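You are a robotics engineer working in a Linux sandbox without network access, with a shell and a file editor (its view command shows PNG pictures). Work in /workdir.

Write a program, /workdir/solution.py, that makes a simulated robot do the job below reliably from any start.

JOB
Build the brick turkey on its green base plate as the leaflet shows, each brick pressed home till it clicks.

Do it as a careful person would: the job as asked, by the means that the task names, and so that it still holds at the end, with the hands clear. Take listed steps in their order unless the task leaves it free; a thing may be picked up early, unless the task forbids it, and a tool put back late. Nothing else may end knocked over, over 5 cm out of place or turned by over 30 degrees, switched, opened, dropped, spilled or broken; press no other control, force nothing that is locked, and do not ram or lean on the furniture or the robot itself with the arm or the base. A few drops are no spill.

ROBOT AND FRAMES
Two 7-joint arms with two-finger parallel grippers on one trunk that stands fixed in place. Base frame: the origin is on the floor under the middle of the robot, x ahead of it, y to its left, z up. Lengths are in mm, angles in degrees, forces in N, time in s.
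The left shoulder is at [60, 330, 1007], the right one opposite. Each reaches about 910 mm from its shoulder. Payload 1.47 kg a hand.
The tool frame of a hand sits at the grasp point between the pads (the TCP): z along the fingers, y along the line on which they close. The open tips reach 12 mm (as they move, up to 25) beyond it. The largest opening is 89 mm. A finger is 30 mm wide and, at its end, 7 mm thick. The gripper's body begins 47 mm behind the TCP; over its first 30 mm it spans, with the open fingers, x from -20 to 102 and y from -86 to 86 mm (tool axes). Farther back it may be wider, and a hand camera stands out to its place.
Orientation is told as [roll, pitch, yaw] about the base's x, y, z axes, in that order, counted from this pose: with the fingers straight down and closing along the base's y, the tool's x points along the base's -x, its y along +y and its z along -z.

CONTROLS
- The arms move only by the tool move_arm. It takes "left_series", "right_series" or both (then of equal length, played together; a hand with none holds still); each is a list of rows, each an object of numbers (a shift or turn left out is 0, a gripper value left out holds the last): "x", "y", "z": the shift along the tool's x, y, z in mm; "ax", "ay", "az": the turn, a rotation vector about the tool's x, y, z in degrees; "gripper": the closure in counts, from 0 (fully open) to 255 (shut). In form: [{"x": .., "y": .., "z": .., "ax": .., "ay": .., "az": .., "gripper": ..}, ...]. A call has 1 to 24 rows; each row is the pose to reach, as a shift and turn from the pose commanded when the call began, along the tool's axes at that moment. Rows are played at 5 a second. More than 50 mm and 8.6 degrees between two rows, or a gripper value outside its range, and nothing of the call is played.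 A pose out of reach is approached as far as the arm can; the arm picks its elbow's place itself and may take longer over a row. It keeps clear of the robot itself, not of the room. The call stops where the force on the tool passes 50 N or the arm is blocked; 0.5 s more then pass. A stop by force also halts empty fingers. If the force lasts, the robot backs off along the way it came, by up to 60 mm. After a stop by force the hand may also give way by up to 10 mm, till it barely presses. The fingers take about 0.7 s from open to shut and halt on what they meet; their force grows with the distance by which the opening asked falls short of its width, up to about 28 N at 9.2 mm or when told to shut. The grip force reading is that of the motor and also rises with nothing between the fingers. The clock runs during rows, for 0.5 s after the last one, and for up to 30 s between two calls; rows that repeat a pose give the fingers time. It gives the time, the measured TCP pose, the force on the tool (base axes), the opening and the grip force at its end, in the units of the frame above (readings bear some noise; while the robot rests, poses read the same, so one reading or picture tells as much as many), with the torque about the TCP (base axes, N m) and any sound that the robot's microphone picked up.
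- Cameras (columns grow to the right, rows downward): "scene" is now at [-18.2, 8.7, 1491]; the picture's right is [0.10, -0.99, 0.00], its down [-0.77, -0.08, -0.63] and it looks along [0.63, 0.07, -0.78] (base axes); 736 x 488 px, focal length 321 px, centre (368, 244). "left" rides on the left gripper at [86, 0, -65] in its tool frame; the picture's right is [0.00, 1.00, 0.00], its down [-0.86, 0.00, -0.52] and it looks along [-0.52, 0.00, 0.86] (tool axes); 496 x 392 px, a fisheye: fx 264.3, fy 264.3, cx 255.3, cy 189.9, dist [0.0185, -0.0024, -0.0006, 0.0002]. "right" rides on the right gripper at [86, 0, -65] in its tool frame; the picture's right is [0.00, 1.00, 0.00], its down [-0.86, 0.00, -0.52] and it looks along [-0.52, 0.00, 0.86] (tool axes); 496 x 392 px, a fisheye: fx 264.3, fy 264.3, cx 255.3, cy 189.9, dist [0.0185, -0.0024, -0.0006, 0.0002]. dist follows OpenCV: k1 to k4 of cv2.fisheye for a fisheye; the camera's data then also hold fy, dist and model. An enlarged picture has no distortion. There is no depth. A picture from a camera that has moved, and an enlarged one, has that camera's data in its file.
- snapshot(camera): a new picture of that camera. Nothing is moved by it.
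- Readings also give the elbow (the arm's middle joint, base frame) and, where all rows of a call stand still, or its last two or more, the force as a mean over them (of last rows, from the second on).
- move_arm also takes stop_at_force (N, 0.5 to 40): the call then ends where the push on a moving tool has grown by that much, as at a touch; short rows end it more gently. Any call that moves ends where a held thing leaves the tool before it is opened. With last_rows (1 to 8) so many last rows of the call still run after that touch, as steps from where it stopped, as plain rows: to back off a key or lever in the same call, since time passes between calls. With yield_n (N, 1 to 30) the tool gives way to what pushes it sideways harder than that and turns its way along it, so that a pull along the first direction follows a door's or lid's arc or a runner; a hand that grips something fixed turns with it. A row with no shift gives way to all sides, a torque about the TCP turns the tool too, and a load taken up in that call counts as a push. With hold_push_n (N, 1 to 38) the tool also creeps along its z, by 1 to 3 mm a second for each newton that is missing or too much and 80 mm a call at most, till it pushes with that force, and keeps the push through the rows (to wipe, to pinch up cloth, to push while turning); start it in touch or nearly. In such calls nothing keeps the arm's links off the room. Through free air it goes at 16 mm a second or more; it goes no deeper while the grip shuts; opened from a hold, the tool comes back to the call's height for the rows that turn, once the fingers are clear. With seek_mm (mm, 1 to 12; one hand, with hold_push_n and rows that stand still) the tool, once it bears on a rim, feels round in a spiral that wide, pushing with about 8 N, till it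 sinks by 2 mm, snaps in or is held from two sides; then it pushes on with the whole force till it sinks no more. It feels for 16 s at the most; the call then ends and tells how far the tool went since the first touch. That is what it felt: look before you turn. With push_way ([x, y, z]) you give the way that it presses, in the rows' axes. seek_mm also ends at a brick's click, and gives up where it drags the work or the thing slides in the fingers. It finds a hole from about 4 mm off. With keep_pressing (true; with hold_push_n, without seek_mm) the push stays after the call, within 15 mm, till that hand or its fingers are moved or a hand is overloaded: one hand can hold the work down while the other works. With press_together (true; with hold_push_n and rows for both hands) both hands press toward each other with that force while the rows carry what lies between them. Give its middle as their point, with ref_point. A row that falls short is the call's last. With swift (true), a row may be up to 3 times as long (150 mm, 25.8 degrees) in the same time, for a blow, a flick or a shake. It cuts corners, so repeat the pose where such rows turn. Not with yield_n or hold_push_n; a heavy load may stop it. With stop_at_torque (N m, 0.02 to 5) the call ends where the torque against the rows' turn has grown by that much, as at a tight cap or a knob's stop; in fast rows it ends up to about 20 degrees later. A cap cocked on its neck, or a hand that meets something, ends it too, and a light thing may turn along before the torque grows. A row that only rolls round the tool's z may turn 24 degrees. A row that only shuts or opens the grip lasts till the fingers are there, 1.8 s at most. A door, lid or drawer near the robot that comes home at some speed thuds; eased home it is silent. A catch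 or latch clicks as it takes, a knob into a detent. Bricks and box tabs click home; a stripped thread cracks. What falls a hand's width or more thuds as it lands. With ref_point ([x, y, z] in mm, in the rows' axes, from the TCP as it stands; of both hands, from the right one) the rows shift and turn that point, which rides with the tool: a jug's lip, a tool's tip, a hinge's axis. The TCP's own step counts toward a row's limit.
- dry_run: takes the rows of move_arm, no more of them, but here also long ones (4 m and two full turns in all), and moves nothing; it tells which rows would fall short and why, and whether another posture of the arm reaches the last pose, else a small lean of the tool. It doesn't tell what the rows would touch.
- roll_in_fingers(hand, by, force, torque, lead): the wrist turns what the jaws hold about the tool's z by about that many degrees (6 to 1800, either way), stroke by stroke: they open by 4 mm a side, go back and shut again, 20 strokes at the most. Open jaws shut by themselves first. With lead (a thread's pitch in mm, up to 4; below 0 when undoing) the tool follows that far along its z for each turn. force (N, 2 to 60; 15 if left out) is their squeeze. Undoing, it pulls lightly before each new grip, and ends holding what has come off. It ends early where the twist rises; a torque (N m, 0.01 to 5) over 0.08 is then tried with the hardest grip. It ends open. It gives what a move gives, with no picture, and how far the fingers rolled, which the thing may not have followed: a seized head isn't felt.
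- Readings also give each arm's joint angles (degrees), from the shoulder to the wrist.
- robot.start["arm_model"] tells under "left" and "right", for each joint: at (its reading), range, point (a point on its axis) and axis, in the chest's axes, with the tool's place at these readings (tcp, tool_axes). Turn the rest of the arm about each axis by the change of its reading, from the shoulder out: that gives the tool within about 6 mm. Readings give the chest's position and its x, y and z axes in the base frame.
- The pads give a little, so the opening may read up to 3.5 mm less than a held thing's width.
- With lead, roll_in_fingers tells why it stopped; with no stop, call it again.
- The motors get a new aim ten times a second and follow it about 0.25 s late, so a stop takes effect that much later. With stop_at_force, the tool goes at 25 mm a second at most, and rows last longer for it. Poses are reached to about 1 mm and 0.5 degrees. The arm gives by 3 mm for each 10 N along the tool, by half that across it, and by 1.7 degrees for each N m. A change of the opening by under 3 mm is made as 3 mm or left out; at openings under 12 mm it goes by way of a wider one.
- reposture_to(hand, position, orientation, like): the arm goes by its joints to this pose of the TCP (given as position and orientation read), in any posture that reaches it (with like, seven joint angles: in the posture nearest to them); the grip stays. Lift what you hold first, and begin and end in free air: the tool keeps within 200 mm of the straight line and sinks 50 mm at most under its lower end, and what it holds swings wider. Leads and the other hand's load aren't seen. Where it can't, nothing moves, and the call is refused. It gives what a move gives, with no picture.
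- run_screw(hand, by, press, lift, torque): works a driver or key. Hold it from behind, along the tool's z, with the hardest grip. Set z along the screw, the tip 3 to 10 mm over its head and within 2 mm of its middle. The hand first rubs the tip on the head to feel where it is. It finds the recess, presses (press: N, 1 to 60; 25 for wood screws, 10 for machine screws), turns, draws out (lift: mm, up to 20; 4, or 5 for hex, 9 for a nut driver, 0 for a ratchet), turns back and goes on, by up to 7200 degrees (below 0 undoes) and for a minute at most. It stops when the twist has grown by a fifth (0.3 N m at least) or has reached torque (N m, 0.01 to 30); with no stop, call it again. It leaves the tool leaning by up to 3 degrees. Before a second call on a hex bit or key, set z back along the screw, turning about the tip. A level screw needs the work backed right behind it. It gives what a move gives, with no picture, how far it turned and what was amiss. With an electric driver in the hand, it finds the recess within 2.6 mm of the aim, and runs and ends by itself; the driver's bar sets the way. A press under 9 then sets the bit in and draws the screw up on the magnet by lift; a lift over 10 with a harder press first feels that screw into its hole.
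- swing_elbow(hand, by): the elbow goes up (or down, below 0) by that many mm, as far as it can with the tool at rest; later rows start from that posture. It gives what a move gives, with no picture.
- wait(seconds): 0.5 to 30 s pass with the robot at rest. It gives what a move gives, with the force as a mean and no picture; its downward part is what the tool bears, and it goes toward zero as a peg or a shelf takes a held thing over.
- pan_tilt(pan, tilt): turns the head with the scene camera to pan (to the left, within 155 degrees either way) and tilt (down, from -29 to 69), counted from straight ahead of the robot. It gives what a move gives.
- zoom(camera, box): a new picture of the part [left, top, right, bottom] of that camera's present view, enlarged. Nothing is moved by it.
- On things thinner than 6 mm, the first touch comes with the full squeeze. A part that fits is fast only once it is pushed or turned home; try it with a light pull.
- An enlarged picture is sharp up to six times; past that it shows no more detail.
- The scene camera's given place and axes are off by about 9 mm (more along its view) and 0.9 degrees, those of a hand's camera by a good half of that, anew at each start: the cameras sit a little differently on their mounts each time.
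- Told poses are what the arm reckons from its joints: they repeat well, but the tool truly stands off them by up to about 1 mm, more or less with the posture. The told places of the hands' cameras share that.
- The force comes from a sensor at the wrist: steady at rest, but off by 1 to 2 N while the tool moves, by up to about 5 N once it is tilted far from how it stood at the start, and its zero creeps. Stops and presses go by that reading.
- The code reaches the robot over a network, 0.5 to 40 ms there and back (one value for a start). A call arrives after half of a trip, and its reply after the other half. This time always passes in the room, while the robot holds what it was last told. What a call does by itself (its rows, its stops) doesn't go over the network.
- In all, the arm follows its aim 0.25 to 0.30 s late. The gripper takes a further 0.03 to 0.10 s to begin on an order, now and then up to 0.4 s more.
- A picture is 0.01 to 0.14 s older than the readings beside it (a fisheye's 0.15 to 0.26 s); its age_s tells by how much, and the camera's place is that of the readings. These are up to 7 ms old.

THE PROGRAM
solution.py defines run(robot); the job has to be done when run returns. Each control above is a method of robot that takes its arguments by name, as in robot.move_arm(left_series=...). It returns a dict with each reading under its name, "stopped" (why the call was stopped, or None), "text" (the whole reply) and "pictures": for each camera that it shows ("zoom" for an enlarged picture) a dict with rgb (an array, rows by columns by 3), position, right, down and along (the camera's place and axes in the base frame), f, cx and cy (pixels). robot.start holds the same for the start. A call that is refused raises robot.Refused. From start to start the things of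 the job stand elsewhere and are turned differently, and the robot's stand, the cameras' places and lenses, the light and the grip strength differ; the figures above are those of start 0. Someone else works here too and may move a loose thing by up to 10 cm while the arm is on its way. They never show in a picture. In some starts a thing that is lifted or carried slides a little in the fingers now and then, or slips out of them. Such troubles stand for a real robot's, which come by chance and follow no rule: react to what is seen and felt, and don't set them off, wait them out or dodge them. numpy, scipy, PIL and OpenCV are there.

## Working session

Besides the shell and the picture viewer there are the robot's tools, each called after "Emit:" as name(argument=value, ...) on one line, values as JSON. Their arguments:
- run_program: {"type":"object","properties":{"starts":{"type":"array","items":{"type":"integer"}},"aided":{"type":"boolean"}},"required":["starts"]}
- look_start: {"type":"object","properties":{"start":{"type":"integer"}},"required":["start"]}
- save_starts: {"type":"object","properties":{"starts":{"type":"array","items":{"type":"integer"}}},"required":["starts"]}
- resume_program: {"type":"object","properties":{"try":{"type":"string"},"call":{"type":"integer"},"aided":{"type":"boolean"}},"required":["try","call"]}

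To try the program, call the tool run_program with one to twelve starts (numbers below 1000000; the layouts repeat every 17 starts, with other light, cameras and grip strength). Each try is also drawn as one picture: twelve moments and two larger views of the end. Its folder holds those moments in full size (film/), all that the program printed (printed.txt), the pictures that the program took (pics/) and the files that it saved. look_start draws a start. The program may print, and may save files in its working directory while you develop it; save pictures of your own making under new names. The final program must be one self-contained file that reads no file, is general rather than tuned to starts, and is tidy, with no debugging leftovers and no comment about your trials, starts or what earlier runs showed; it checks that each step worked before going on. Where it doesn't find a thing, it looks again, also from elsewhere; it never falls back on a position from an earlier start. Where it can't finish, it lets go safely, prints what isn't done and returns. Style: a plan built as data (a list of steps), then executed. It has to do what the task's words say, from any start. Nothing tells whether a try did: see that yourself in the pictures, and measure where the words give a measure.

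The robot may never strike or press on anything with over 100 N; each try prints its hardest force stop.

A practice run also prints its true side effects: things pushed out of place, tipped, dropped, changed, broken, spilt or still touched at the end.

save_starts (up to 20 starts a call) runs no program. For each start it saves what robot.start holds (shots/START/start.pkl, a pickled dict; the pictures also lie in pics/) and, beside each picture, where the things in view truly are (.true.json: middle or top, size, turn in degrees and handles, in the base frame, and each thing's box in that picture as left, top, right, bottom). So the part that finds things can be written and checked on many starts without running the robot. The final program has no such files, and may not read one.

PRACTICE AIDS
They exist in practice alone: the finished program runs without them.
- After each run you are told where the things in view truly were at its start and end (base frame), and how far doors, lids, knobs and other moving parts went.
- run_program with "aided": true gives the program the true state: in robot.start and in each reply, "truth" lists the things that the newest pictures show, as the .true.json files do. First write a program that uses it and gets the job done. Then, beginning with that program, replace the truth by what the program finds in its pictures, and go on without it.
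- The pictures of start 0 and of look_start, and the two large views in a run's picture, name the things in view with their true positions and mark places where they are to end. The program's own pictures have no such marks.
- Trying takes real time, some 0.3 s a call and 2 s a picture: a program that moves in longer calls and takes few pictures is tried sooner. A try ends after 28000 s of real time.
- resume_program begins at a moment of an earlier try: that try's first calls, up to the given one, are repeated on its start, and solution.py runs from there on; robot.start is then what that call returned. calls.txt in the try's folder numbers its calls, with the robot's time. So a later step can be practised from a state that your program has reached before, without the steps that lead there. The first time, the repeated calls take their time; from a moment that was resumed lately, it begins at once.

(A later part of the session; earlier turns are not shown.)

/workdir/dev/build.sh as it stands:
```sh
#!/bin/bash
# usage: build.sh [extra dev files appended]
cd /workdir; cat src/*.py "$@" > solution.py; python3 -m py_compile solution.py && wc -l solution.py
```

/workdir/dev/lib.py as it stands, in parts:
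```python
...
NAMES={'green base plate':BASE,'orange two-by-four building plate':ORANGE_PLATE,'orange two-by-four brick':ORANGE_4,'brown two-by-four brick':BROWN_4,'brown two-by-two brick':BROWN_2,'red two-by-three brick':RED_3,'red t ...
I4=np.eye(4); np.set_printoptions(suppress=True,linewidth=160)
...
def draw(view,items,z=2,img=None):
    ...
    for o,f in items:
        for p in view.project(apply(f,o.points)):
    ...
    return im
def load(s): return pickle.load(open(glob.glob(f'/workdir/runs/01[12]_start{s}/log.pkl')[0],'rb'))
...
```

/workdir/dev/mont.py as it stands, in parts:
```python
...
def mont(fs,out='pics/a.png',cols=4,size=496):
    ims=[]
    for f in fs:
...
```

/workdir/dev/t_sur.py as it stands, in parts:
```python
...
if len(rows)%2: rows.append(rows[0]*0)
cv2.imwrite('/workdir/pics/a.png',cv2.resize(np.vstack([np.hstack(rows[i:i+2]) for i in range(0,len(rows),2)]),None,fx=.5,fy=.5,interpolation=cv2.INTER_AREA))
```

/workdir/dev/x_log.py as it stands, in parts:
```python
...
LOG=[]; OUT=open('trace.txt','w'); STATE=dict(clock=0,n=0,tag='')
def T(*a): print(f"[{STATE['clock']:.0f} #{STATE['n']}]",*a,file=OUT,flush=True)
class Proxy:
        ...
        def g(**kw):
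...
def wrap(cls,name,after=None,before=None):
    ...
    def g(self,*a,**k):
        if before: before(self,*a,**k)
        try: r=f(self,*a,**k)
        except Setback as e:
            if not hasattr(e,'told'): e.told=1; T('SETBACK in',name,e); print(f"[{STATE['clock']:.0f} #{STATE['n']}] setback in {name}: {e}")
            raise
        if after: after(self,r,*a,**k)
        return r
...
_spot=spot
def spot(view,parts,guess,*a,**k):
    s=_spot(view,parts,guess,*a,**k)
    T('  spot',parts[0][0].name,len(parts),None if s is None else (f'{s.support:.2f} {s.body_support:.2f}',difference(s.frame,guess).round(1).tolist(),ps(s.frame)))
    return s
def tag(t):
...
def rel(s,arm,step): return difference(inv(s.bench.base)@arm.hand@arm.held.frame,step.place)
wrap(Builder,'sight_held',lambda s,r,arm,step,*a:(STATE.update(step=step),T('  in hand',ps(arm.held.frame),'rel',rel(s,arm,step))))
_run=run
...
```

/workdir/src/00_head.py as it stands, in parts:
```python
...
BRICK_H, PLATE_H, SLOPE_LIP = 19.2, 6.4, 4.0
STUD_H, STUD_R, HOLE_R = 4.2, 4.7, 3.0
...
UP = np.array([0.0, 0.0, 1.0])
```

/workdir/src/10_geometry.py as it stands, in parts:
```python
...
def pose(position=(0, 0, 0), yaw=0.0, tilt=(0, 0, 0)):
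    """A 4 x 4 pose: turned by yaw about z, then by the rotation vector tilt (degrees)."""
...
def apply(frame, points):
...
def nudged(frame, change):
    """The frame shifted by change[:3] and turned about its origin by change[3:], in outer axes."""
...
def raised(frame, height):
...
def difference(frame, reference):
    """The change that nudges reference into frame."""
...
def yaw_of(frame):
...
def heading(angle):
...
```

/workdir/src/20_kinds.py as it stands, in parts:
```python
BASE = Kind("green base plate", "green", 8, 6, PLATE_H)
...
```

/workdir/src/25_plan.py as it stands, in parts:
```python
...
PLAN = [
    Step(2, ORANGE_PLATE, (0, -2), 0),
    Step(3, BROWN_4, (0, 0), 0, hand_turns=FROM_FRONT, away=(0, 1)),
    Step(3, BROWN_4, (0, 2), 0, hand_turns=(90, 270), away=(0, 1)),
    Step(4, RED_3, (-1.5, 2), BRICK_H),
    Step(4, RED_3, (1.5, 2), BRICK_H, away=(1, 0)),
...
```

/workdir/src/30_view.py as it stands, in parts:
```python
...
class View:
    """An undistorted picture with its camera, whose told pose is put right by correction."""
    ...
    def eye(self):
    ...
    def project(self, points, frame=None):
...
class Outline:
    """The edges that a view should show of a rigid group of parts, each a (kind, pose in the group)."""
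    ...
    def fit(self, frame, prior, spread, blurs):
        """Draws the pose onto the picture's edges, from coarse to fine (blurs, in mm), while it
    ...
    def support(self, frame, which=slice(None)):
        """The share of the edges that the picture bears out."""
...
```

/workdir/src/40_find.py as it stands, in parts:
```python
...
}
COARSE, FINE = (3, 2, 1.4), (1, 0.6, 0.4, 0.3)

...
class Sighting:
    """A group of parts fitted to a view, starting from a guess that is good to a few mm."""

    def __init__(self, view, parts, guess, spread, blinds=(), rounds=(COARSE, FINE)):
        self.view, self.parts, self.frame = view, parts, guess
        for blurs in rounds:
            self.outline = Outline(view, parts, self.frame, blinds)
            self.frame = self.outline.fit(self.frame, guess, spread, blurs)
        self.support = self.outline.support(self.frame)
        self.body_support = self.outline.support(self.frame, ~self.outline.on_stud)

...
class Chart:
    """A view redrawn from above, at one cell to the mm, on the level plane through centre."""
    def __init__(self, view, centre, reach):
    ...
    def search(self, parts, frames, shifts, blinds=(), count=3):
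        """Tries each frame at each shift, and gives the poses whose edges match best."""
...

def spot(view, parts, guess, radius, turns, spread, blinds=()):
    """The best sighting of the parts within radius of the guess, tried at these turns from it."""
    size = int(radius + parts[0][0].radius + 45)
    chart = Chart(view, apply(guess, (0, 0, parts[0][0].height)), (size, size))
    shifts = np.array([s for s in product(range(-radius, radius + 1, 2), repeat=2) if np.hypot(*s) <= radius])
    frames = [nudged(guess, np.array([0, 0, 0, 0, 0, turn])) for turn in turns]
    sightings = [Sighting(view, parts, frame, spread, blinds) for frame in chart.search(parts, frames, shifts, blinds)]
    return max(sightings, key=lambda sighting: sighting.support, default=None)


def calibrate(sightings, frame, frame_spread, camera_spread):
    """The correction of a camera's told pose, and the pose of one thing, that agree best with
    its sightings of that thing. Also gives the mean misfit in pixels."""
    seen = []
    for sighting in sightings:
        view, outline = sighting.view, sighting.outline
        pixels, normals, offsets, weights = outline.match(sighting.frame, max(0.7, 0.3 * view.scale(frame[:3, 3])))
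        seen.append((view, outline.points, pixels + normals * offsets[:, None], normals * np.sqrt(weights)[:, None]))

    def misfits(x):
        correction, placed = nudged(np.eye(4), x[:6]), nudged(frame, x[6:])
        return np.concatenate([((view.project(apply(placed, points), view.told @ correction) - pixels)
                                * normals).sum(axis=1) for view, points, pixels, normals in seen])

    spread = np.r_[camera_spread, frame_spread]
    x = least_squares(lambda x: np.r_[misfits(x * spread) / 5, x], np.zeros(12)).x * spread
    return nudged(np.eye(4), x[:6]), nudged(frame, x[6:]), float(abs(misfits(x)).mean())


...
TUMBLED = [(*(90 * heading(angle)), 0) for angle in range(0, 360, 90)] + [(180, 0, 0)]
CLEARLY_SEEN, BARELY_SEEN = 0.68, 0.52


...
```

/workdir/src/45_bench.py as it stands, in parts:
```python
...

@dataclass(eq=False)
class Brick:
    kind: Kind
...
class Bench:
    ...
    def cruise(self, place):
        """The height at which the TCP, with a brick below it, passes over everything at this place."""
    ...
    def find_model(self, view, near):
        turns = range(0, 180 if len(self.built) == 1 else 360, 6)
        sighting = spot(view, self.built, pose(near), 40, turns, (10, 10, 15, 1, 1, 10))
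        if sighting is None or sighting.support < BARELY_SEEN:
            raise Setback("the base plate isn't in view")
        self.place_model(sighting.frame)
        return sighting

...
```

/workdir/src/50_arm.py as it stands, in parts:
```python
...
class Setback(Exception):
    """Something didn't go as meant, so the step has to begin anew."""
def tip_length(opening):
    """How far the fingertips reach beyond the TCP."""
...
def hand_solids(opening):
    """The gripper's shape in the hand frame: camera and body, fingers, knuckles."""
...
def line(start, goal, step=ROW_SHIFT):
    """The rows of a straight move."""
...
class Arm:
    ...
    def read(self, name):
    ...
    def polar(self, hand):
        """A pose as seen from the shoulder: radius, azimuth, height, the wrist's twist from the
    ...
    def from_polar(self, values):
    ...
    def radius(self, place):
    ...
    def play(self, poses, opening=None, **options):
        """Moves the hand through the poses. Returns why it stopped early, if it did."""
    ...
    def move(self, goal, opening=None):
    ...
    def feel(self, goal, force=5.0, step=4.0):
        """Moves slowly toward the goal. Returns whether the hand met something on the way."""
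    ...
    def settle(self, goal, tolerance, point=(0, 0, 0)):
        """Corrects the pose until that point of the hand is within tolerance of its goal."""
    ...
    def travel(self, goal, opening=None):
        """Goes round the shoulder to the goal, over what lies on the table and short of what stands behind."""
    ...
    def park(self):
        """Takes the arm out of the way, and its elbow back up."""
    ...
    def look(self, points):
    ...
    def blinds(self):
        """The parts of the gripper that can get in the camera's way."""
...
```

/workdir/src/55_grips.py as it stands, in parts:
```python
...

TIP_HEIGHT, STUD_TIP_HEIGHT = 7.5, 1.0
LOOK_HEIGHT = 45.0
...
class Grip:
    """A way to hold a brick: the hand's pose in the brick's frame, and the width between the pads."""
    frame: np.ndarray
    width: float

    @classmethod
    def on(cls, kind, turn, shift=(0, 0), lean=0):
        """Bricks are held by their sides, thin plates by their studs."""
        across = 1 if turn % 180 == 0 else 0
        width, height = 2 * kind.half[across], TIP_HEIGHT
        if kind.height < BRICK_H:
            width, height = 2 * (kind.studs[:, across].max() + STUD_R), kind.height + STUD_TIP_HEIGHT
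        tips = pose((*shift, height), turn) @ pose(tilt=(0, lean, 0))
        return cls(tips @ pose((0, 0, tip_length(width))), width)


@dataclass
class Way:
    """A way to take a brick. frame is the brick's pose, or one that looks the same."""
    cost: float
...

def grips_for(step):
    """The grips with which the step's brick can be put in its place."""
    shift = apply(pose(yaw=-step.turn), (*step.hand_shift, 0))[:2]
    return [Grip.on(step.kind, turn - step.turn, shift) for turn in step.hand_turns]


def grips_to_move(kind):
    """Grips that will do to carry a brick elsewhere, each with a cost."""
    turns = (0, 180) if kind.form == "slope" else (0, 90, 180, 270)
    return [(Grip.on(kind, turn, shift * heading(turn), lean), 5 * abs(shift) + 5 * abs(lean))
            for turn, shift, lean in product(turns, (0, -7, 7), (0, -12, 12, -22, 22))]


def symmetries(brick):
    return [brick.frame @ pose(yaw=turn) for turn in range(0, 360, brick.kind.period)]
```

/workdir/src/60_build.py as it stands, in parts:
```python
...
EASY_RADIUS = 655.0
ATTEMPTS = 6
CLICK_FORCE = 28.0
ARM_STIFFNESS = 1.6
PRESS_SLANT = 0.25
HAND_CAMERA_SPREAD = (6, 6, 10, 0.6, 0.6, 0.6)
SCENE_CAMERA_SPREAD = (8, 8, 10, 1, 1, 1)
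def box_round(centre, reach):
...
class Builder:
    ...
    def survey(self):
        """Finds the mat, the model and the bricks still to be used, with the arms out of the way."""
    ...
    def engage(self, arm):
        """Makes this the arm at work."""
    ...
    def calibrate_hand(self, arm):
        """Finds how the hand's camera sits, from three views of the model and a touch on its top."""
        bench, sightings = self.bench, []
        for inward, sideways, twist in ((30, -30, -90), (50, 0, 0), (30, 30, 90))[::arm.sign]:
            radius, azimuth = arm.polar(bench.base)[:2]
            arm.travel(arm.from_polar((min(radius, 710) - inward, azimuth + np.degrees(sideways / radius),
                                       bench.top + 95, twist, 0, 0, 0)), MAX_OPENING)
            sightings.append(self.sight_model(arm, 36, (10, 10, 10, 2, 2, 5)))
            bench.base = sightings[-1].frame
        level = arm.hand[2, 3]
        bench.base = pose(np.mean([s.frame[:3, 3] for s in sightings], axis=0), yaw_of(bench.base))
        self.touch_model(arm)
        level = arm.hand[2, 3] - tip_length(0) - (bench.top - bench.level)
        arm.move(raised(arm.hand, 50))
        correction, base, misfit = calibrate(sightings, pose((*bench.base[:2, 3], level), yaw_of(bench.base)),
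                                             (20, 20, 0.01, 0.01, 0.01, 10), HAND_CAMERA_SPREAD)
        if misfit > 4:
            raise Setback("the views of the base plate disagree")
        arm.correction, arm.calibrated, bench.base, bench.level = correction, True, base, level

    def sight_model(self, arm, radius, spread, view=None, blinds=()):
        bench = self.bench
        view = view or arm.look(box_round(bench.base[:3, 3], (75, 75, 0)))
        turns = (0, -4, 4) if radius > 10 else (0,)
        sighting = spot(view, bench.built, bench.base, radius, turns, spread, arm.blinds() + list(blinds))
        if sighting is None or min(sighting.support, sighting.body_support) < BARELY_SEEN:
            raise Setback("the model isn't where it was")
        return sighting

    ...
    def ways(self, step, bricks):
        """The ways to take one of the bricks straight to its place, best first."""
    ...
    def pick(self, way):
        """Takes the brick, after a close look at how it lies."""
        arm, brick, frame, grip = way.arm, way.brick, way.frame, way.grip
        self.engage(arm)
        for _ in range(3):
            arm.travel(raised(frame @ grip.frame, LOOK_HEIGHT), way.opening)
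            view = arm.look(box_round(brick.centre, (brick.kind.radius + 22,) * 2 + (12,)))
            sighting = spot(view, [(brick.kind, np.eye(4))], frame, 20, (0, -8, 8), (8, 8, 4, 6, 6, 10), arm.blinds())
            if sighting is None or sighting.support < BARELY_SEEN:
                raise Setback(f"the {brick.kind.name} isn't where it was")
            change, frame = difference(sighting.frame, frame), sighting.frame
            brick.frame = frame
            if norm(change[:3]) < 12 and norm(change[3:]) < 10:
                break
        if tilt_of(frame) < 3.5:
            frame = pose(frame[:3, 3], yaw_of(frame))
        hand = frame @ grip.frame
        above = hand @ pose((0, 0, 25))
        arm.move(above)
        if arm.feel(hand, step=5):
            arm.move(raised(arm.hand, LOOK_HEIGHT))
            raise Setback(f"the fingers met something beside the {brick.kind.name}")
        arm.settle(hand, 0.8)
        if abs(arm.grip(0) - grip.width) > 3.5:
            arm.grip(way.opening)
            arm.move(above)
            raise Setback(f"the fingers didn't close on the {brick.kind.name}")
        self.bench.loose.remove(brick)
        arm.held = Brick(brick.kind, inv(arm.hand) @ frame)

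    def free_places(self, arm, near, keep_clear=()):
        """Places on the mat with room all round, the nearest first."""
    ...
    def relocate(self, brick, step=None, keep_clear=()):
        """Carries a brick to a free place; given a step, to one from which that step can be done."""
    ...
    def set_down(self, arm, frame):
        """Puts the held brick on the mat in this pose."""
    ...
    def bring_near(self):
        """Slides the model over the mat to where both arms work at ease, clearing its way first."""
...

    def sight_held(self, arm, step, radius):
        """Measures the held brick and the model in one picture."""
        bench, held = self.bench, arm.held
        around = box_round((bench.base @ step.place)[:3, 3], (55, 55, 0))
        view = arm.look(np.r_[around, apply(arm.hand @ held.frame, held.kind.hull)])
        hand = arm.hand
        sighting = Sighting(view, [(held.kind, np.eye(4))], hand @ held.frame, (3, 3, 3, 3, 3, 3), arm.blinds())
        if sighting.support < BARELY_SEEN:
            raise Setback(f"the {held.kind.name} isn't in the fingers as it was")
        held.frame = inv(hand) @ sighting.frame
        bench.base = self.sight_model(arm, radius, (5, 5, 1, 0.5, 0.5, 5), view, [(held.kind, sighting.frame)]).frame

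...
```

```bash
cd /workdir; cat >> dev/lib.py <<'E'
def logs(run): return pickle.load(open(glob.glob(f'/workdir/runs/{run}*')[0]+'/log.pkl','rb'))
def view_of(l):
    t=l['told']; return View(dict(right=t[:3,0],down=t[:3,1],along=t[:3,2],position=t[:3,3],f=l['f'],cx=l['c'][0]+.5,cy=l['c'][1]+.5,rgb=l['rgb']),l['corr'])
KN={k.name:k for k in NAMES.values()}
def built(n): return [(BASE,I4)]+[(s.kind,s.place) for s in PLAN[:n-1]]
def blinds_of(l): return [(s,l['hand']) for s in hand_solids(round(l['width']))[2:]]
def wire(im,v,solid,f,z=2,col=(0,0,255)):
    h=cv2.convexHull(((v.project(apply(f,solid.corners))+.5)*z).clip(-4000,4000).astype(np.int32)); cv2.polylines(im,[h],True,col,1)
E
cat > dev/show.py <<'E'
from lib import *
L=logs(sys.argv[1]); ims=[]
for n in sys.argv[2:]:
    raw=n.endswith('r'); l=[l for l in L if l['n']==int(n.rstrip('r'))][0]; v=view_of(l); items=[]
    if not raw:
        bl=blinds_of(l)
        if l['held']:
            k=KN[l['held'][0]]; f=l['hand']@l['held'][1]; items.append((Outline(v,[(k,I4)],f,bl),f)); bl=bl+[(k,f)]
        items.append((Outline(v,built(l['nbuilt']),l['base'],bl),l['base']))
    im=draw(v,items)
    if not raw:
        for s,f in blinds_of(l): wire(im,v,s,f)
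    cv2.putText(im,f"{n} {l['tag']}",(8,30),0,1,(255,255,255),2); ims.append(im)
mont(ims,'/workdir/pics/a.png',cols=min(len(ims),int(os.environ.get('C',3))),size=int(os.environ.get('S',640)))
E
cd dev; python3 show.py 014 61r 88 91r
```

```text
(no output)
```

View /workdir/pics/a.png

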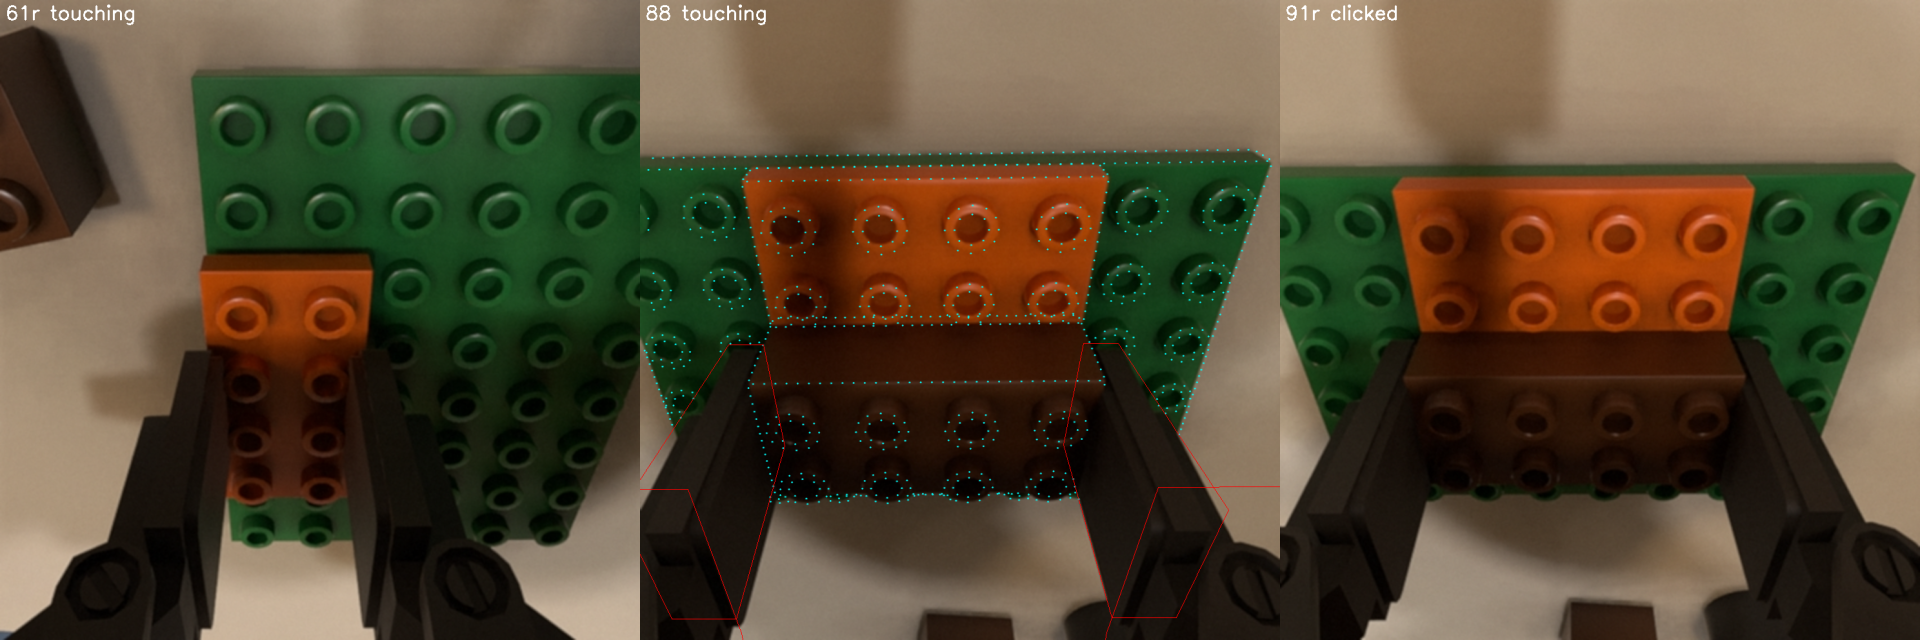

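```bash
cd /workdir/dev; cat > t_noise.py <<'E'
from lib import *
import lib
L=logs('014')
for l in L:
    v=view_of(l); g=np.hypot(norm(v.slopes[0],axis=2),norm(v.slopes[1],axis=2))
    dark=v.level<90
    s=''
    if l['held']:
        k=KN[l['held'][0]]; f=l['hand']@l['held'][1]
        for E in (.025,.015,.01,.006):
            lib.EDGE_CONTRAST=E
            g2=Sighting(v,[(k,I4)],f,(3,3,3,3,3,3),blinds_of(l)); 
            bad=[Sighting(v,[(k,I4)],l['hand']@pose((d,0,e),yw)@l['held'][1],(3,3,3,3,3,3),blinds_of(l)).support for d,e,yw in((8,0,20),(-8,0,30),(0,0,45))]
            s+=f" | {g2.support:.2f} {g2.body_support:.2f} bad {max(bad):.2f} {(inv(l['hand'])@g2.frame)[[0,2],3].round(1)}"
    print(l['n'],l['tag'][:5],round(v.focal),'grad',np.percentile(g,30).round(2),np.percentile(g[dark],30).round(2) if dark.any() else '',s)
for s in (1,9,14,15):
    for l in load(s)[1:6:3]:
        v=View(l['pic']); g=np.hypot(norm(v.slopes[0],axis=2),norm(v.slopes[1],axis=2)); print(s,l['cam'],round(v.focal),np.percentile(g,30).round(2))
E
python3 t_noise.py
```

```text
14 calib 439 grad 0.62 0.87 
17 calib 337 grad 0.67 0.97 
20 calib 480 grad 0.79 0.77 
34 calib 446 grad 0.8 1.18 
37 calib 321 grad 0.81 1.11 
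40 calib 453 grad 0.81 0.9 
47 touch 414 grad 0.79 0.68 
53 attac 496 grad 0.94 0.96  | 0.89 0.95 bad 0.25 [  0.1 -32.4] | 0.91 0.96 bad 0.27 [  0.1 -32.4] | 0.92 0.96 bad 0.30 [  0.2 -32.4] | 0.92 0.96 bad 0.34 [  0.2 -32.4]
57 attac 451 grad 0.96 0.99  | 0.89 0.97 bad 0.22 [ -0.2 -32.3] | 0.90 0.98 bad 0.25 [ -0.2 -32.3] | 0.92 0.98 bad 0.29 [ -0.2 -32.3] | 0.92 0.98 bad 0.32 [ -0.2 -32.3]
61 touch 431 grad 0.96 0.97  | 0.89 0.94 bad 0.26 [ -0.4 -32.3] | 0.90 0.95 bad 0.30 [ -0.4 -32.3] | 0.91 0.95 bad 0.31 [ -0.4 -32.3] | 0.92 0.96 bad 0.34 [ -0.4 -32.3]
64 click 412 grad 0.91 0.92  | 0.88 0.95 bad 0.22 [  0.1 -31.5] | 0.89 0.96 bad 0.26 [  0.1 -31.5] | 0.90 0.96 bad 0.29 [  0.1 -31.5] | 0.90 0.97 bad 0.33 [  0.1 -31.5]
69 pick 439 grad 0.72 0.87 
77 attac 492 grad 0.92 0.91  | 0.86 0.91 bad 0.30 [ -0.5 -27. ] | 0.89 0.93 bad 0.34 [ -0.5 -27. ] | 0.91 0.95 bad 0.34 [ -0.4 -27. ] | 0.92 0.96 bad 0.40 [ -0.4 -27. ]
81 attac 416 grad 0.9 0.88  | 0.84 0.92 bad 0.28 [ -0.8 -26.8] | 0.87 0.94 bad 0.34 [ -0.8 -26.8] | 0.89 0.95 bad 0.36 [ -0.8 -26.8] | 0.90 0.95 bad 0.37 [ -0.8 -26.8]
88 touch 405 grad 0.86 0.84  | 0.70 0.63 bad 0.25 [ -0.7 -27.1] | 0.73 0.66 bad 0.30 [ -0.7 -27.1] | 0.75 0.67 bad 0.31 [ -0.7 -27.1] | 0.65 0.70 bad 0.35 [  1.2 -26.8]
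91 click 384 grad 0.91 0.86  | 0.49 0.52 bad 0.23 [  0.8 -23.6] | 0.50 0.54 bad 0.28 [  1.2 -23.4] | 0.51 0.58 bad 0.32 [  1.6 -23.1] | 0.56 0.51 bad 0.35 [  0.2 -24.2]
1 scene 1468 1.38
1 left 481 1.06
9 scene 1386 1.44
9 left 456 1.29
14 scene 1345 0.72
14 left 472 0.69
15 scene 1481 0.62
15 left 485 1.12
```

```bash
cd /workdir; python3 - <<'E'
p='src/40_find.py'; s=open(p).read()
s=s.replace('''    def __init__(self, view, parts, guess, spread, blinds=(), rounds=(COARSE, FINE)):
        self.view, self.parts, self.frame = view, parts, guess
        for blurs in rounds:
            self.outline = Outline(view, parts, self.frame, blinds)
            self.frame = self.outline.fit(self.frame, guess, spread, blurs)
        self.support = self.outline.support(self.frame)
''','''    def __init__(self, view, parts, guess, spread, blinds=()):
        self.view, self.parts = view, parts
        outline = Outline(view, parts, guess, blinds)
        fits = [outline.fit(guess, guess, spread, blurs) for blurs in (COARSE + MEDIUM, MEDIUM)]
        rough = max(fits, key=outline.support)
        self.outline = Outline(view, parts, rough, blinds)
        self.frame = self.outline.fit(rough, guess, spread, FINE)
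        self.support = self.outline.support(self.frame)
''')
s=s.replace("COARSE, FINE = (3, 2, 1.4), (1, 0.6, 0.4, 0.3)","COARSE, MEDIUM, FINE = (3, 2, 1.4), (1, 0.6), (0.4, 0.3)")
a=s.index('def spot('); b=s.index('def calibrate(')
s=s[:a]+'''def turned(frame, turns):
    return [nudged(frame, np.array([0, 0, 0, 0, 0, turn])) for turn in turns]


def spot(view, parts, guesses, radius, spread, blinds=()):
    """The best sighting of the parts within radius of one of the guesses, or None."""
    size = int(radius + parts[0][0].radius + 45)
    chart = Chart(view, apply(guesses[0], (0, 0, parts[0][0].height)), (size, size))
    shifts = np.array([s for s in product(range(-radius, radius + 1, 2), repeat=2) if np.hypot(*s) <= radius])
    frames = guesses[:1] + chart.search(parts, guesses, shifts, blinds)
    best = max((Sighting(view, parts, frame, spread, blinds) for frame in frames), key=lambda s: s.support)
    return best if min(best.support, best.body_support) > BARELY_SEEN else None


'''+s[b:]
s=s.replace("CLEARLY_SEEN, BARELY_SEEN = 0.68, 0.52\n","")
s=s.replace("COARSE, MEDIUM, FINE =","CLEARLY_SEEN, BARELY_SEEN = 0.68, 0.52\nCOARSE, MEDIUM, FINE =")
open(p,'w').write(s)
p='src/45_bench.py'; s=open(p).read()
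s=s.replace('''        sighting = spot(view, self.built, pose(near), 40, turns, (10, 10, 15, 1, 1, 10))
        if sighting is None or sighting.support < BARELY_SEEN:''','''        sighting = spot(view, self.built, turned(pose(near), turns), 40, (10, 10, 15, 1, 1, 10))
        if sighting is None:''')
open(p,'w').write(s)
p='src/55_grips.py'; s=open(p).read()
a=s.index('    @classmethod'); b=s.index('@dataclass\nclass Way')
s=s[:a]+'''    @classmethod
    def by_sides(cls, kind, turn, shift=(0, 0), lean=0):
        width = 2 * kind.half[int(turn % 180 == 0)]
        height = max(TIP_HEIGHT if kind.height >= BRICK_H else 0, 1.2 + 15 * abs(np.sin(np.radians(lean))))
        return cls(pose((*shift, height), turn) @ pose(tilt=(0, lean, 0)) @ pose(tip_length(width) * UP), width)

    @classmethod
    def by_studs(cls, kind, turn, shift=(0, 0)):
        width = np.ptp(kind.studs[:, int(turn % 180 == 0)]) + 2 * STUD_R
        height = kind.height + STUD_TIP_HEIGHT + tip_length(width)
        return cls(pose((*(kind.studs.mean(axis=0) + shift), height), turn), width)


'''+s[b:]
a=s.index('def grips_for('); b=s.index('def symmetries')
s=s[:a]+'''def grips_for(step):
    """The grips with which the step's brick can be put in its place. Thin plates are held by
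    their studs, as the fingers have no room beside them."""
    shift = apply(pose(yaw=-step.turn), (*step.hand_shift, 0))[:2]
    grip = Grip.by_sides if step.kind.height >= BRICK_H else Grip.by_studs
    return [grip(step.kind, turn - step.turn, shift) for turn in step.hand_turns]


def grips_to_move(kind):
    """Grips that will do to carry a brick elsewhere, each with a cost."""
    thin = kind.height < BRICK_H
    turns = (0, 180) if kind.form == "slope" else (0, 90, 180, 270)
    grips = [(Grip.by_studs(kind, turn), 0 if thin else 300) for turn in (0, 90, 180, 270)]
    for turn, shift, lean in product(turns, (0, -7, 7), (0, -12, 12, -22, 22)):
        grips.append((Grip.by_sides(kind, turn, shift * heading(turn), lean), 5 * (abs(shift) + abs(lean)) + 200 * thin))
    return grips


'''+s[b:]
s=s.replace("STUD_TIP_HEIGHT = 7.5, 1.0","STUD_TIP_HEIGHT = 7.5, 1.2")
open(p,'w').write(s)

p='src/60_build.py'; s=open(p).read()
s=s.replace('''        turns = (0, -4, 4) if radius > 10 else (0,)
        sighting = spot(view, bench.built, bench.base, radius, turns, spread, arm.blinds() + list(blinds))
        if sighting is None or min(sighting.support, sighting.body_support) < BARELY_SEEN:''','''        guesses = turned(bench.base, (0, -4, 4) if radius > 10 else (0,))
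        sighting = spot(view, bench.built, guesses, radius, spread, arm.blinds() + list(blinds))
        if sighting is None:''')
s=s.replace('''            sighting = spot(view, [(brick.kind, np.eye(4))], frame, 20, (0, -8, 8), (8, 8, 4, 6, 6, 10), arm.blinds())
            if sighting is None or sighting.support < BARELY_SEEN:''','''            guesses = turned(frame, (0, -8, 8)) + [pose(frame[:3, 3], yaw_of(frame))]
            sighting = spot(view, [(brick.kind, np.eye(4))], guesses, 20, (8, 8, 4, 6, 6, 10), arm.blinds())
            if sighting is None:''')
s=s.replace('''        arm.settle(hand, 0.8)
        if abs(arm.grip(0) - grip.width) > 3.5:
            arm.grip(way.opening)
            arm.move(above)
            raise Setback(f"the fingers didn't close on the {brick.kind.name}")
''','''        arm.settle(hand, 0.7)
        if arm.grip(0) > grip.width + 3.5:
            arm.grip(way.opening)
            arm.move(raised(arm.hand, 1.5))
            arm.grip(0)
        if abs(arm.read("width") - grip.width) > 3.5:
            arm.grip(max(way.opening, arm.read("width") + 6))
            raise Setback(f"the fingers didn't close on the {brick.kind.name}")
''')
s=s.replace('''            arm.move(raised(arm.hand, LOOK_HEIGHT))
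            raise Setback(f"the fingers met''','''            raise Setback(f"the fingers met''')
s=s.replace('''        level = arm.hand[2, 3]
        bench.base = pose(np.mean''','''        bench.base = pose(np.mean''')
a=s.index('    def sight_held(')
s=s[:a]+'''    def measure(self, arm, step, guesses, radius):
        """Finds the step's brick and the model in one picture, and gives the brick's pose."""
        bench, kind = self.bench, step.kind
        around = box_round((bench.base @ step.place)[:3, 3], (55, 55, 0))
        view = arm.look(np.r_[around, apply(guesses[0], kind.hull)])
        brick = spot(view, [(kind, np.eye(4))], guesses, 8, (3, 3, 3, 3, 3, 3), arm.blinds())
        if brick is None:
            raise Setback(f"the {kind.name} isn't where it should be")
        bench.base = self.sight_model(arm, radius, (5, 5, 1, 0.5, 0.5, 5), view, [(kind, brick.frame)]).frame
        return brick.frame

    def measure_held(self, arm, step, radius=4):
        """Measures the held brick, which may have slid or turned between the pads."""
        slides = [pose((0, 0, z), tilt=(0, turn, 0)) for z in (0, -3, 3, -7) for turn in (0, -7, 7, -15, 15)]
        middle = pose(arm.held.centre)
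        guesses = [arm.hand @ middle @ slide @ inv(middle) @ arm.held.frame for slide in slides]
        frame = self.measure(arm, step, guesses, radius)
        arm.held.frame = inv(arm.hand) @ frame
        return frame

    def misplacement(self, step, frame):
        """How far the corners of a brick in this pose are from their places: (sideways, upward)."""
        corners = step.kind.body.corners
        offsets = apply(inv(self.bench.base @ step.place) @ frame, corners) - corners
        return norm(offsets[:, :2].mean(axis=0)), offsets[:, 2].mean()

    def over(self, arm, step, height, aside=0.0):
        """The hand's pose that has the held brick this high over its place."""
        offset = pose((*(aside * np.array(step.away)), height))
        return self.bench.base @ offset @ step.place @ inv(arm.held.frame)

    def press(self, arm, force):
        """Goes down to a touch and pushes till the force is reached, slanting toward the shoulder,
        since the arm gives way outward. Returns whether a click was heard."""
        arm.feel(raised(arm.hand, -10), force=3, step=1.5)
        start = arm.hand
        inward = -heading(arm.polar(start)[1])
        goal = pose(np.r_[PRESS_SLANT * inward, -1] * (force / ARM_STIFFNESS + 9)) @ start
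        arm.play(line(start, goal, 1.7), stop_at_force=force)
        return "click" in str(arm.readings.get("heard"))

    def attach(self, arm, step):
        """Sets the held brick on its studs, presses it home and lets go."""
        bench = self.bench
        clear = max(bench.top - (bench.base @ step.place)[2, 3], STUD_H) + 14
        arm.travel(self.over(arm, step, clear, ASIDE))
        self.measure_held(arm, step, 24)
        arm.move(self.over(arm, step, clear, ASIDE))
        if arm.feel(self.over(arm, step, STUD_H + 3, ASIDE), step=5):
            raise Setback(f"the {step.kind.name} met something on its way down")
        for _ in range(4):
            self.measure_held(arm, step)
            arm.settle(self.over(arm, step, STUD_H + 2.5), 0.35, arm.held.frame[:3, 3])
            if self.press(arm, CLICK_FORCE):
                break
            sideways, upward = self.misplacement(step, self.measure_held(arm, step))
            if sideways < 1 and upward < STUD_H - 0.6:
                break
            arm.move(self.over(arm, step, STUD_H + 3))
        else:
            raise Setback(f"the {step.kind.name} doesn't go onto the studs")
        arm.held = None
        arm.grip(arm.read("width") + 8)
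        self.confirm(arm, step, arm.hand)

    def confirm(self, arm, step, hand):
        """Looks whether the brick is home, and presses it with the fingertips for as long as it isn't."""
        for force in (CLICK_FORCE, CLICK_FORCE + 8, None):
            arm.move(raised(hand, 40))
            seat = self.bench.base @ step.place
            sideways, upward = self.misplacement(step, self.measure(arm, step, [seat, raised(seat, STUD_H)], 4))
            if sideways < 2 and upward < 1.6:
                self.bench.built.append((step.kind, step.place))
                return
            if sideways > 2 or force is None:
                raise Setback(f"the {step.kind.name} isn't home")
            opening, tips = arm.read("width"), pose(hand[:3, 3], yaw_of(hand))
            tips[2, 3] = seat[2, 3] + step.kind.height + 2 * STUD_H + tip_length(0) + 4
            arm.grip(0)
            arm.move(tips)
            self.press(arm, force)
            arm.move(raised(hand, 40))
            arm.grip(opening)

    # ------------------------------------------------------------ the whole job

    def make_way(self, step, bricks):
        """Moves one of the bricks, or else a neighbour of theirs, so that it can be taken."""
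        def distance(other):
            return min(norm(other.centre - brick.centre) for brick in bricks)

        neighbours = sorted((b for b in self.bench.loose if 0 < distance(b) < 110), key=distance)
        if not (any(self.relocate(b, step) for b in bricks) or any(self.relocate(b) for b in neighbours)):
            raise Setback(f"no {step.kind.name} can be taken")

    def do(self, step):
        self.bring_near()
        for _ in range(4):
            bricks = [brick for brick in self.bench.loose if brick.kind is step.kind]
            if not bricks:
                raise Setback(f"no {step.kind.name} is in view")
            if ways := self.ways(step, bricks):
                self.pick(ways[0])
                return self.attach(ways[0].arm, step)
            self.make_way(step, bricks)
        raise Setback(f"no {step.kind.name} can be taken")

    def empty_hands(self):
        """Lifts the hands clear, and puts down what they still hold."""
        for arm in self.arms:
            if arm.parked:
                continue
            arm.play(line(arm.hand, raised(arm.hand, max(0, self.bench.cruise(arm.hand[:2, 3]) - arm.hand[2, 3]))))
            if arm.held and arm.read("width") > 5:
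                place = self.free_places(arm, arm.hand[:2, 3])[0]
                hand = arm.from_polar((*arm.polar(pose((*place, 0)))[:3], 90, 0, 0, 0))
                self.set_down(arm, pose((*place, self.bench.level), yaw_of(hand @ arm.held.frame)))
            arm.held = None

    def get_bearings(self):
        self.empty_hands()
        self.survey()
        if self.scene_correction is None:
            self.engage(min(self.arms, key=lambda arm: arm.radius(self.bench.base[:3, 3])))
            self.survey()

    def build(self, plan):
        self.todo, setbacks, lost = list(plan), 0, True
        while self.todo and setbacks < ATTEMPTS:
            try:
                if lost:
                    self.get_bearings()
                self.do(self.todo[0])
                self.todo.pop(0)
                setbacks, lost = 0, False
            except Setback as setback:
                print(f"{self.todo[0]}: {setback}")
                setbacks, lost = setbacks + 1, True
        with suppress(Setback):
            self.empty_hands()
        for arm in self.arms:
            with suppress(Setback):
                arm.park()
        print("Not done: " + ", ".join(map(str, self.todo)) if self.todo else "The turkey is built.")


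def run(robot):
    Builder(robot).build(PLAN)
'''
s=s.replace("PRESS_SLANT = 0.25\n","PRESS_SLANT = 0.22\nASIDE = 2.5\n").replace("ATTEMPTS = 6","ATTEMPTS = 3")
open(p,'w').write(s)
p='dev/x_log.py'; s=open(p).read()
s=s.replace('''def spot(view,parts,guess,*a,**k):
    s=_spot(view,parts,guess,*a,**k)''','''def spot(view,parts,guesses,*a,**k):
    s=_spot(view,parts,guesses,*a,**k); guess=guesses[0]
    if s is not None and LOG and LOG[-1]['n']==STATE['n']: LOG[-1].setdefault('spots',[]).append((parts[0][0].name,len(parts),s.frame,s.support,s.body_support))''')
s=s.replace("wrap(Builder,'sight_held',","wrap(Builder,'measure',lambda s,r,arm,step,*a:T('  measured',difference(inv(s.bench.base)@r,step.place)) if arm.held is None else None)\nwrap(Builder,'confirm',None,tag('confirm')); wrap(Builder,'empty_hands',None,tag('empty'))\nwrap(Builder,'measure_held',")
s=s.replace('''print(f"[{STATE['clock']:.0f} #{STATE['n']}] setback in {name}: {e}")''','''print(f"[{STATE['clock']:.0f} #{STATE['n']}]",end=' ')''')
open(p,'w').write(s)
E
cat > dev/x_press.py <<'E'

_press=Builder.press
def press(s,arm,force):
    step=STATE['step']
    if arm.held: T('  BEFORE rel by reading',rel(s,arm,step))
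    r=_press(s,arm,force); T('  PRESSED click',r)
    if arm.held and r:
        STATE['tag']='clicked'
        with suppress(Setback): s.measure_held(arm,step)
    return r
Builder.press=press
E
dev/build.sh dev/x_log.py dev/x_press.py
```

```text
1377 solution.py
```

Emit:
run_program(starts=[5,7,0], aided=true)

```text
start 5: the program ran to its end; ended at 256 s after 179 calls; force stops 0; side effects: none; picture: runs/015_start5/film.png
truly, at the start (base frame, mm): green base plate middle [516.0, -42.0, 753.0], turned -172.0 degrees; orange two-by-four building plate middle [626.0, 266.0, 753.0], turned 42.0 degrees; brown two-by-four brick middle [360.0, -195.0, 760.0], turned 29.0 degrees; brown two-by-four brick middle [417.0, -423.0, 760.0], turned -22.0 degrees; red two-by-three brick middle [499.0, -272.0, 760.0], turned -113.0 degrees; red two-by-three brick middle [362.0, 163.0, 760.0], turned 101.0 degrees; brown two-by-four brick middle [482.0, -150.0, 760.0], turned 110.0 degrees; orange two-by-four brick middle [375.0, -285.0, 760.0], turned -106.0 degrees; orange two-by-four brick middle [457.0, 208.0, 760.0], turned 88.0 degrees; yellow two-by-four brick middle [394.0, 350.0, 760.0], turned 89.0 degrees; yellow two-by-two sloped brick middle [346.0, 14.0, 760.0], turned 124.0 degrees; yellow two-by-two sloped brick middle [626.0, 160.0, 760.0], turned -81.0 degrees; red two-by-two brick middle [532.0, 352.0, 760.0], turned 10.0 degrees; yellow two-by-three building plate middle [522.0, 448.0, 745.0], turned -146.0 degrees; brown two-by-two brick middle [484.0, 98.0, 760.0], turned 90.0 degrees; black round brick middle [433.0, 81.0, 760.0], turned -75.0 degrees
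truly, at the end (base frame, mm): green base plate middle [426.0, -136.0, 753.0], turned -55.0 degrees; orange two-by-four building plate middle [453.0, -117.0, 760.0], turned 125.0 degrees; brown two-by-four brick middle [400.0, -154.0, 766.0], turned 125.0 degrees; brown two-by-four brick middle [580.0, -185.0, 760.0], turned 16.0 degrees; red two-by-three brick middle [499.0, -272.0, 760.0], turned -113.0 degrees; red two-by-three brick middle [362.0, 163.0, 760.0], turned 101.0 degrees; brown two-by-four brick middle [426.0, -136.0, 767.0], turned -55.0 degrees; orange two-by-four brick middle [375.0, -285.0, 760.0], turned -106.0 degrees; orange two-by-four brick middle [458.0, 208.0, 760.0], turned 88.0 degrees; yellow two-by-four brick middle [394.0, 350.0, 760.0], turned 89.0 degrees; yellow two-by-two sloped brick middle [346.0, 14.0, 760.0], turned 124.0 degrees; yellow two-by-two sloped brick middle [626.0, 160.0, 760.0], turned -81.0 degrees; red two-by-two brick middle [532.0, 352.0, 760.0], turned 10.0 degrees; yellow two-by-three building plate middle [522.0, 448.0, 745.0], turned -146.0 degrees; brown two-by-two brick middle [485.0, 98.0, 760.0], turned 90.0 degrees; black round brick middle [433.0, 81.0, 760.0], turned -75.0 degrees
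[169 #126] step 3 (brown 2x4 brick): the brown 2x4 brick isn't where it should be
[208 #150] step 3 (brown 2x4 brick): the brown 2x4 brick met something on its way down
[244 #173] step 3 (brown 2x4 brick): the brown 2x4 brick met something on its way down
Not done: step 3 (brown 2x4 brick), step 4 (red 2x3 brick), step 4 (red 2x3 brick), step 5 (brown 2x4 brick), step 6 (orange 2x4 brick), step 6 (orange 2x4 brick), step 7 (yellow 2x4 brick), step 7 (yellow sloped brick), step 7 (yellow sloped brick), step 8 (red 2x2 brick), step 9 (yellow 2x3 plate), step 10 (brown 2x2 brick), step 11 (black round brick)

start 7: the program ran to its end; ended at 53 s after 36 calls; force stops 0; side effects: none; picture: runs/015_start7/film.png
truly, at the start (base frame, mm): green base plate middle [564.0, -7.0, 753.0], turned -154.0 degrees; orange two-by-four building plate middle [509.0, 227.0, 753.0], turned 89.0 degrees; brown two-by-four brick middle [464.0, -157.0, 760.0], turned 160.0 degrees; brown two-by-four brick middle [554.0, -401.0, 760.0], turned -87.0 degrees; red two-by-three brick middle [629.0, -231.0, 760.0], turned 66.0 degrees; red two-by-three brick middle [661.0, 207.0, 760.0], turned 94.0 degrees; brown two-by-four brick middle [636.0, -154.0, 760.0], turned 64.0 degrees; orange two-by-four brick middle [483.0, -407.0, 760.0], turned -149.0 degrees; orange two-by-four brick middle [574.0, 212.0, 760.0], turned 88.0 degrees; yellow two-by-four brick middle [698.0, 370.0, 760.0], turned -110.0 degrees; yellow two-by-two sloped brick middle [442.0, 363.0, 756.0], turned 83.0 degrees; yellow two-by-two sloped brick middle [724.0, 175.0, 760.0], turned 160.0 degrees; red two-by-two brick middle [601.0, 420.0, 752.0], turned -6.0 degrees; yellow two-by-three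 building plate middle [707.0, 276.0, 753.0], turned 117.0 degrees; brown two-by-two brick middle [641.0, 106.0, 760.0], turned 90.0 degrees; black round brick middle [573.0, 126.0, 760.0], turned -92.0 degrees
truly, at the end (base frame, mm): green base plate middle [564.0, -7.0, 753.0], turned -154.0 degrees; orange two-by-four building plate middle [509.0, 227.0, 753.0], turned 89.0 degrees; brown two-by-four brick middle [464.0, -157.0, 760.0], turned 160.0 degrees; brown two-by-four brick middle [554.0, -401.0, 760.0], turned -87.0 degrees; red two-by-three brick middle [629.0, -231.0, 760.0], turned 66.0 degrees; red two-by-three brick middle [661.0, 207.0, 760.0], turned 94.0 degrees; brown two-by-four brick middle [636.0, -154.0, 760.0], turned 64.0 degrees; orange two-by-four brick middle [483.0, -407.0, 760.0], turned -149.0 degrees; orange two-by-four brick middle [574.0, 212.0, 760.0], turned 88.0 degrees; yellow two-by-four brick middle [698.0, 370.0, 760.0], turned -110.0 degrees; yellow two-by-two sloped brick middle [442.0, 363.0, 756.0], turned 83.0 degrees; yellow two-by-two sloped brick middle [724.0, 175.0, 760.0], turned 160.0 degrees; red two-by-two brick middle [601.0, 420.0, 752.0], turned -6.0 degrees; yellow two-by-three building plate middle [707.0, 276.0, 753.0], turned 117.0 degrees; brown two-by-two brick middle [641.0, 106.0, 760.0], turned 90.0 degrees; black round brick middle [573.0, 126.0, 760.0], turned -92.0 degrees
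[19 #14] step 2 (orange 2x4 plate): the model isn't where it was
[33 #24] step 2 (orange 2x4 plate): the model isn't where it was
[47 #34] step 2 (orange 2x4 plate): the model isn't where it was
Not done: step 2 (orange 2x4 plate), step 3 (brown 2x4 brick), step 3 (brown 2x4 brick), step 4 (red 2x3 brick), step 4 (red 2x3 brick), step 5 (brown 2x4 brick), step 6 (orange 2x4 brick), step 6 (orange 2x4 brick), step 7 (yellow 2x4 brick), step 7 (yellow sloped brick), step 7 (yellow sloped brick), step 8 (red 2x2 brick), step 9 (yellow 2x3 plate), step 10 (brown 2x2 brick), step 11 (black round brick)

start 0: the program ran to its end; ended at 206 s after 150 calls; force stops 0; side effects: none; picture: runs/015_start0/film.png
truly, at the start (base frame, mm): green base plate middle [669.0, 33.0, 753.0], turned -61.0 degrees; orange two-by-four building plate middle [463.0, 248.0, 753.0], turned 171.0 degrees; brown two-by-four brick middle [479.0, 48.0, 760.0], turned -170.0 degrees; brown two-by-four brick middle [654.0, -365.0, 760.0], turned 112.0 degrees; red two-by-three brick middle [670.0, -214.0, 760.0], turned 42.0 degrees; red two-by-three brick middle [702.0, 209.0, 760.0], turned -106.0 degrees; brown two-by-four brick middle [547.0, -69.0, 760.0], turned -49.0 degrees; orange two-by-four brick middle [495.0, -211.0, 760.0], turned -11.0 degrees; orange two-by-four brick middle [583.0, 275.0, 760.0], turned 108.0 degrees; yellow two-by-four brick middle [480.0, 435.0, 758.0], turned -30.0 degrees; yellow two-by-two sloped brick middle [458.0, -26.0, 760.0], turned 26.0 degrees; yellow two-by-two sloped brick middle [743.0, 275.0, 760.0], turned -7.0 degrees; red two-by-two brick middle [589.0, 468.0, 752.0], turned -26.0 degrees; yellow two-by-three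 building plate middle [720.0, 438.0, 751.0], turned -59.0 degrees; brown two-by-two brick middle [623.0, 172.0, 760.0], turned -18.0 degrees; black round brick middle [573.0, 176.0, 760.0], turned -92.0 degrees
truly, at the end (base frame, mm): green base plate middle [531.0, 169.0, 769.0], turned -22.0 degrees; orange two-by-four building plate middle [541.0, 199.0, 778.0], turned 158.0 degrees; brown two-by-four brick middle [517.0, 139.0, 780.0], turned 158.0 degrees; brown two-by-four brick middle [654.0, -365.0, 760.0], turned 112.0 degrees; red two-by-three brick middle [670.0, -214.0, 760.0], turned 42.0 degrees; red two-by-three brick middle [702.0, 209.0, 760.0], turned -106.0 degrees; brown two-by-four brick middle [528.0, 169.0, 782.0], turned -22.0 degrees; orange two-by-four brick middle [495.0, -211.0, 760.0], turned -10.0 degrees; orange two-by-four brick middle [583.0, 275.0, 760.0], turned 108.0 degrees; yellow two-by-four brick middle [480.0, 435.0, 758.0], turned -30.0 degrees; yellow two-by-two sloped brick middle [458.0, -26.0, 760.0], turned 27.0 degrees; yellow two-by-two sloped brick middle [743.0, 275.0, 760.0], turned -7.0 degrees; red two-by-two brick middle [589.0, 468.0, 752.0], turned -26.0 degrees; yellow two-by-three building plate middle [720.0, 438.0, 751.0], turned -59.0 degrees; brown two-by-two brick middle [623.0, 172.0, 760.0], turned -18.0 degrees; black round brick middle [578.0, 178.0, 760.0], turned -91.0 degrees
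[148 #101] [192 #139] step 3 (brown 2x4 brick): the brown 2x4 brick isn't where it should be
[204 #148] step 3 (brown 2x4 brick): the base plate isn't in view
[204 #150] step 3 (brown 2x4 brick): the base plate isn't in view
Not done: step 3 (brown 2x4 brick), step 4 (red 2x3 brick), step 4 (red 2x3 brick), step 5 (brown 2x4 brick), step 6 (orange 2x4 brick), step 6 (orange 2x4 brick), step 7 (yellow 2x4 brick), step 7 (yellow sloped brick), step 7 (yellow sloped brick), step 8 (red 2x2 brick), step 9 (yellow 2x3 plate), step 10 (brown 2x2 brick), step 11 (black round brick)
```

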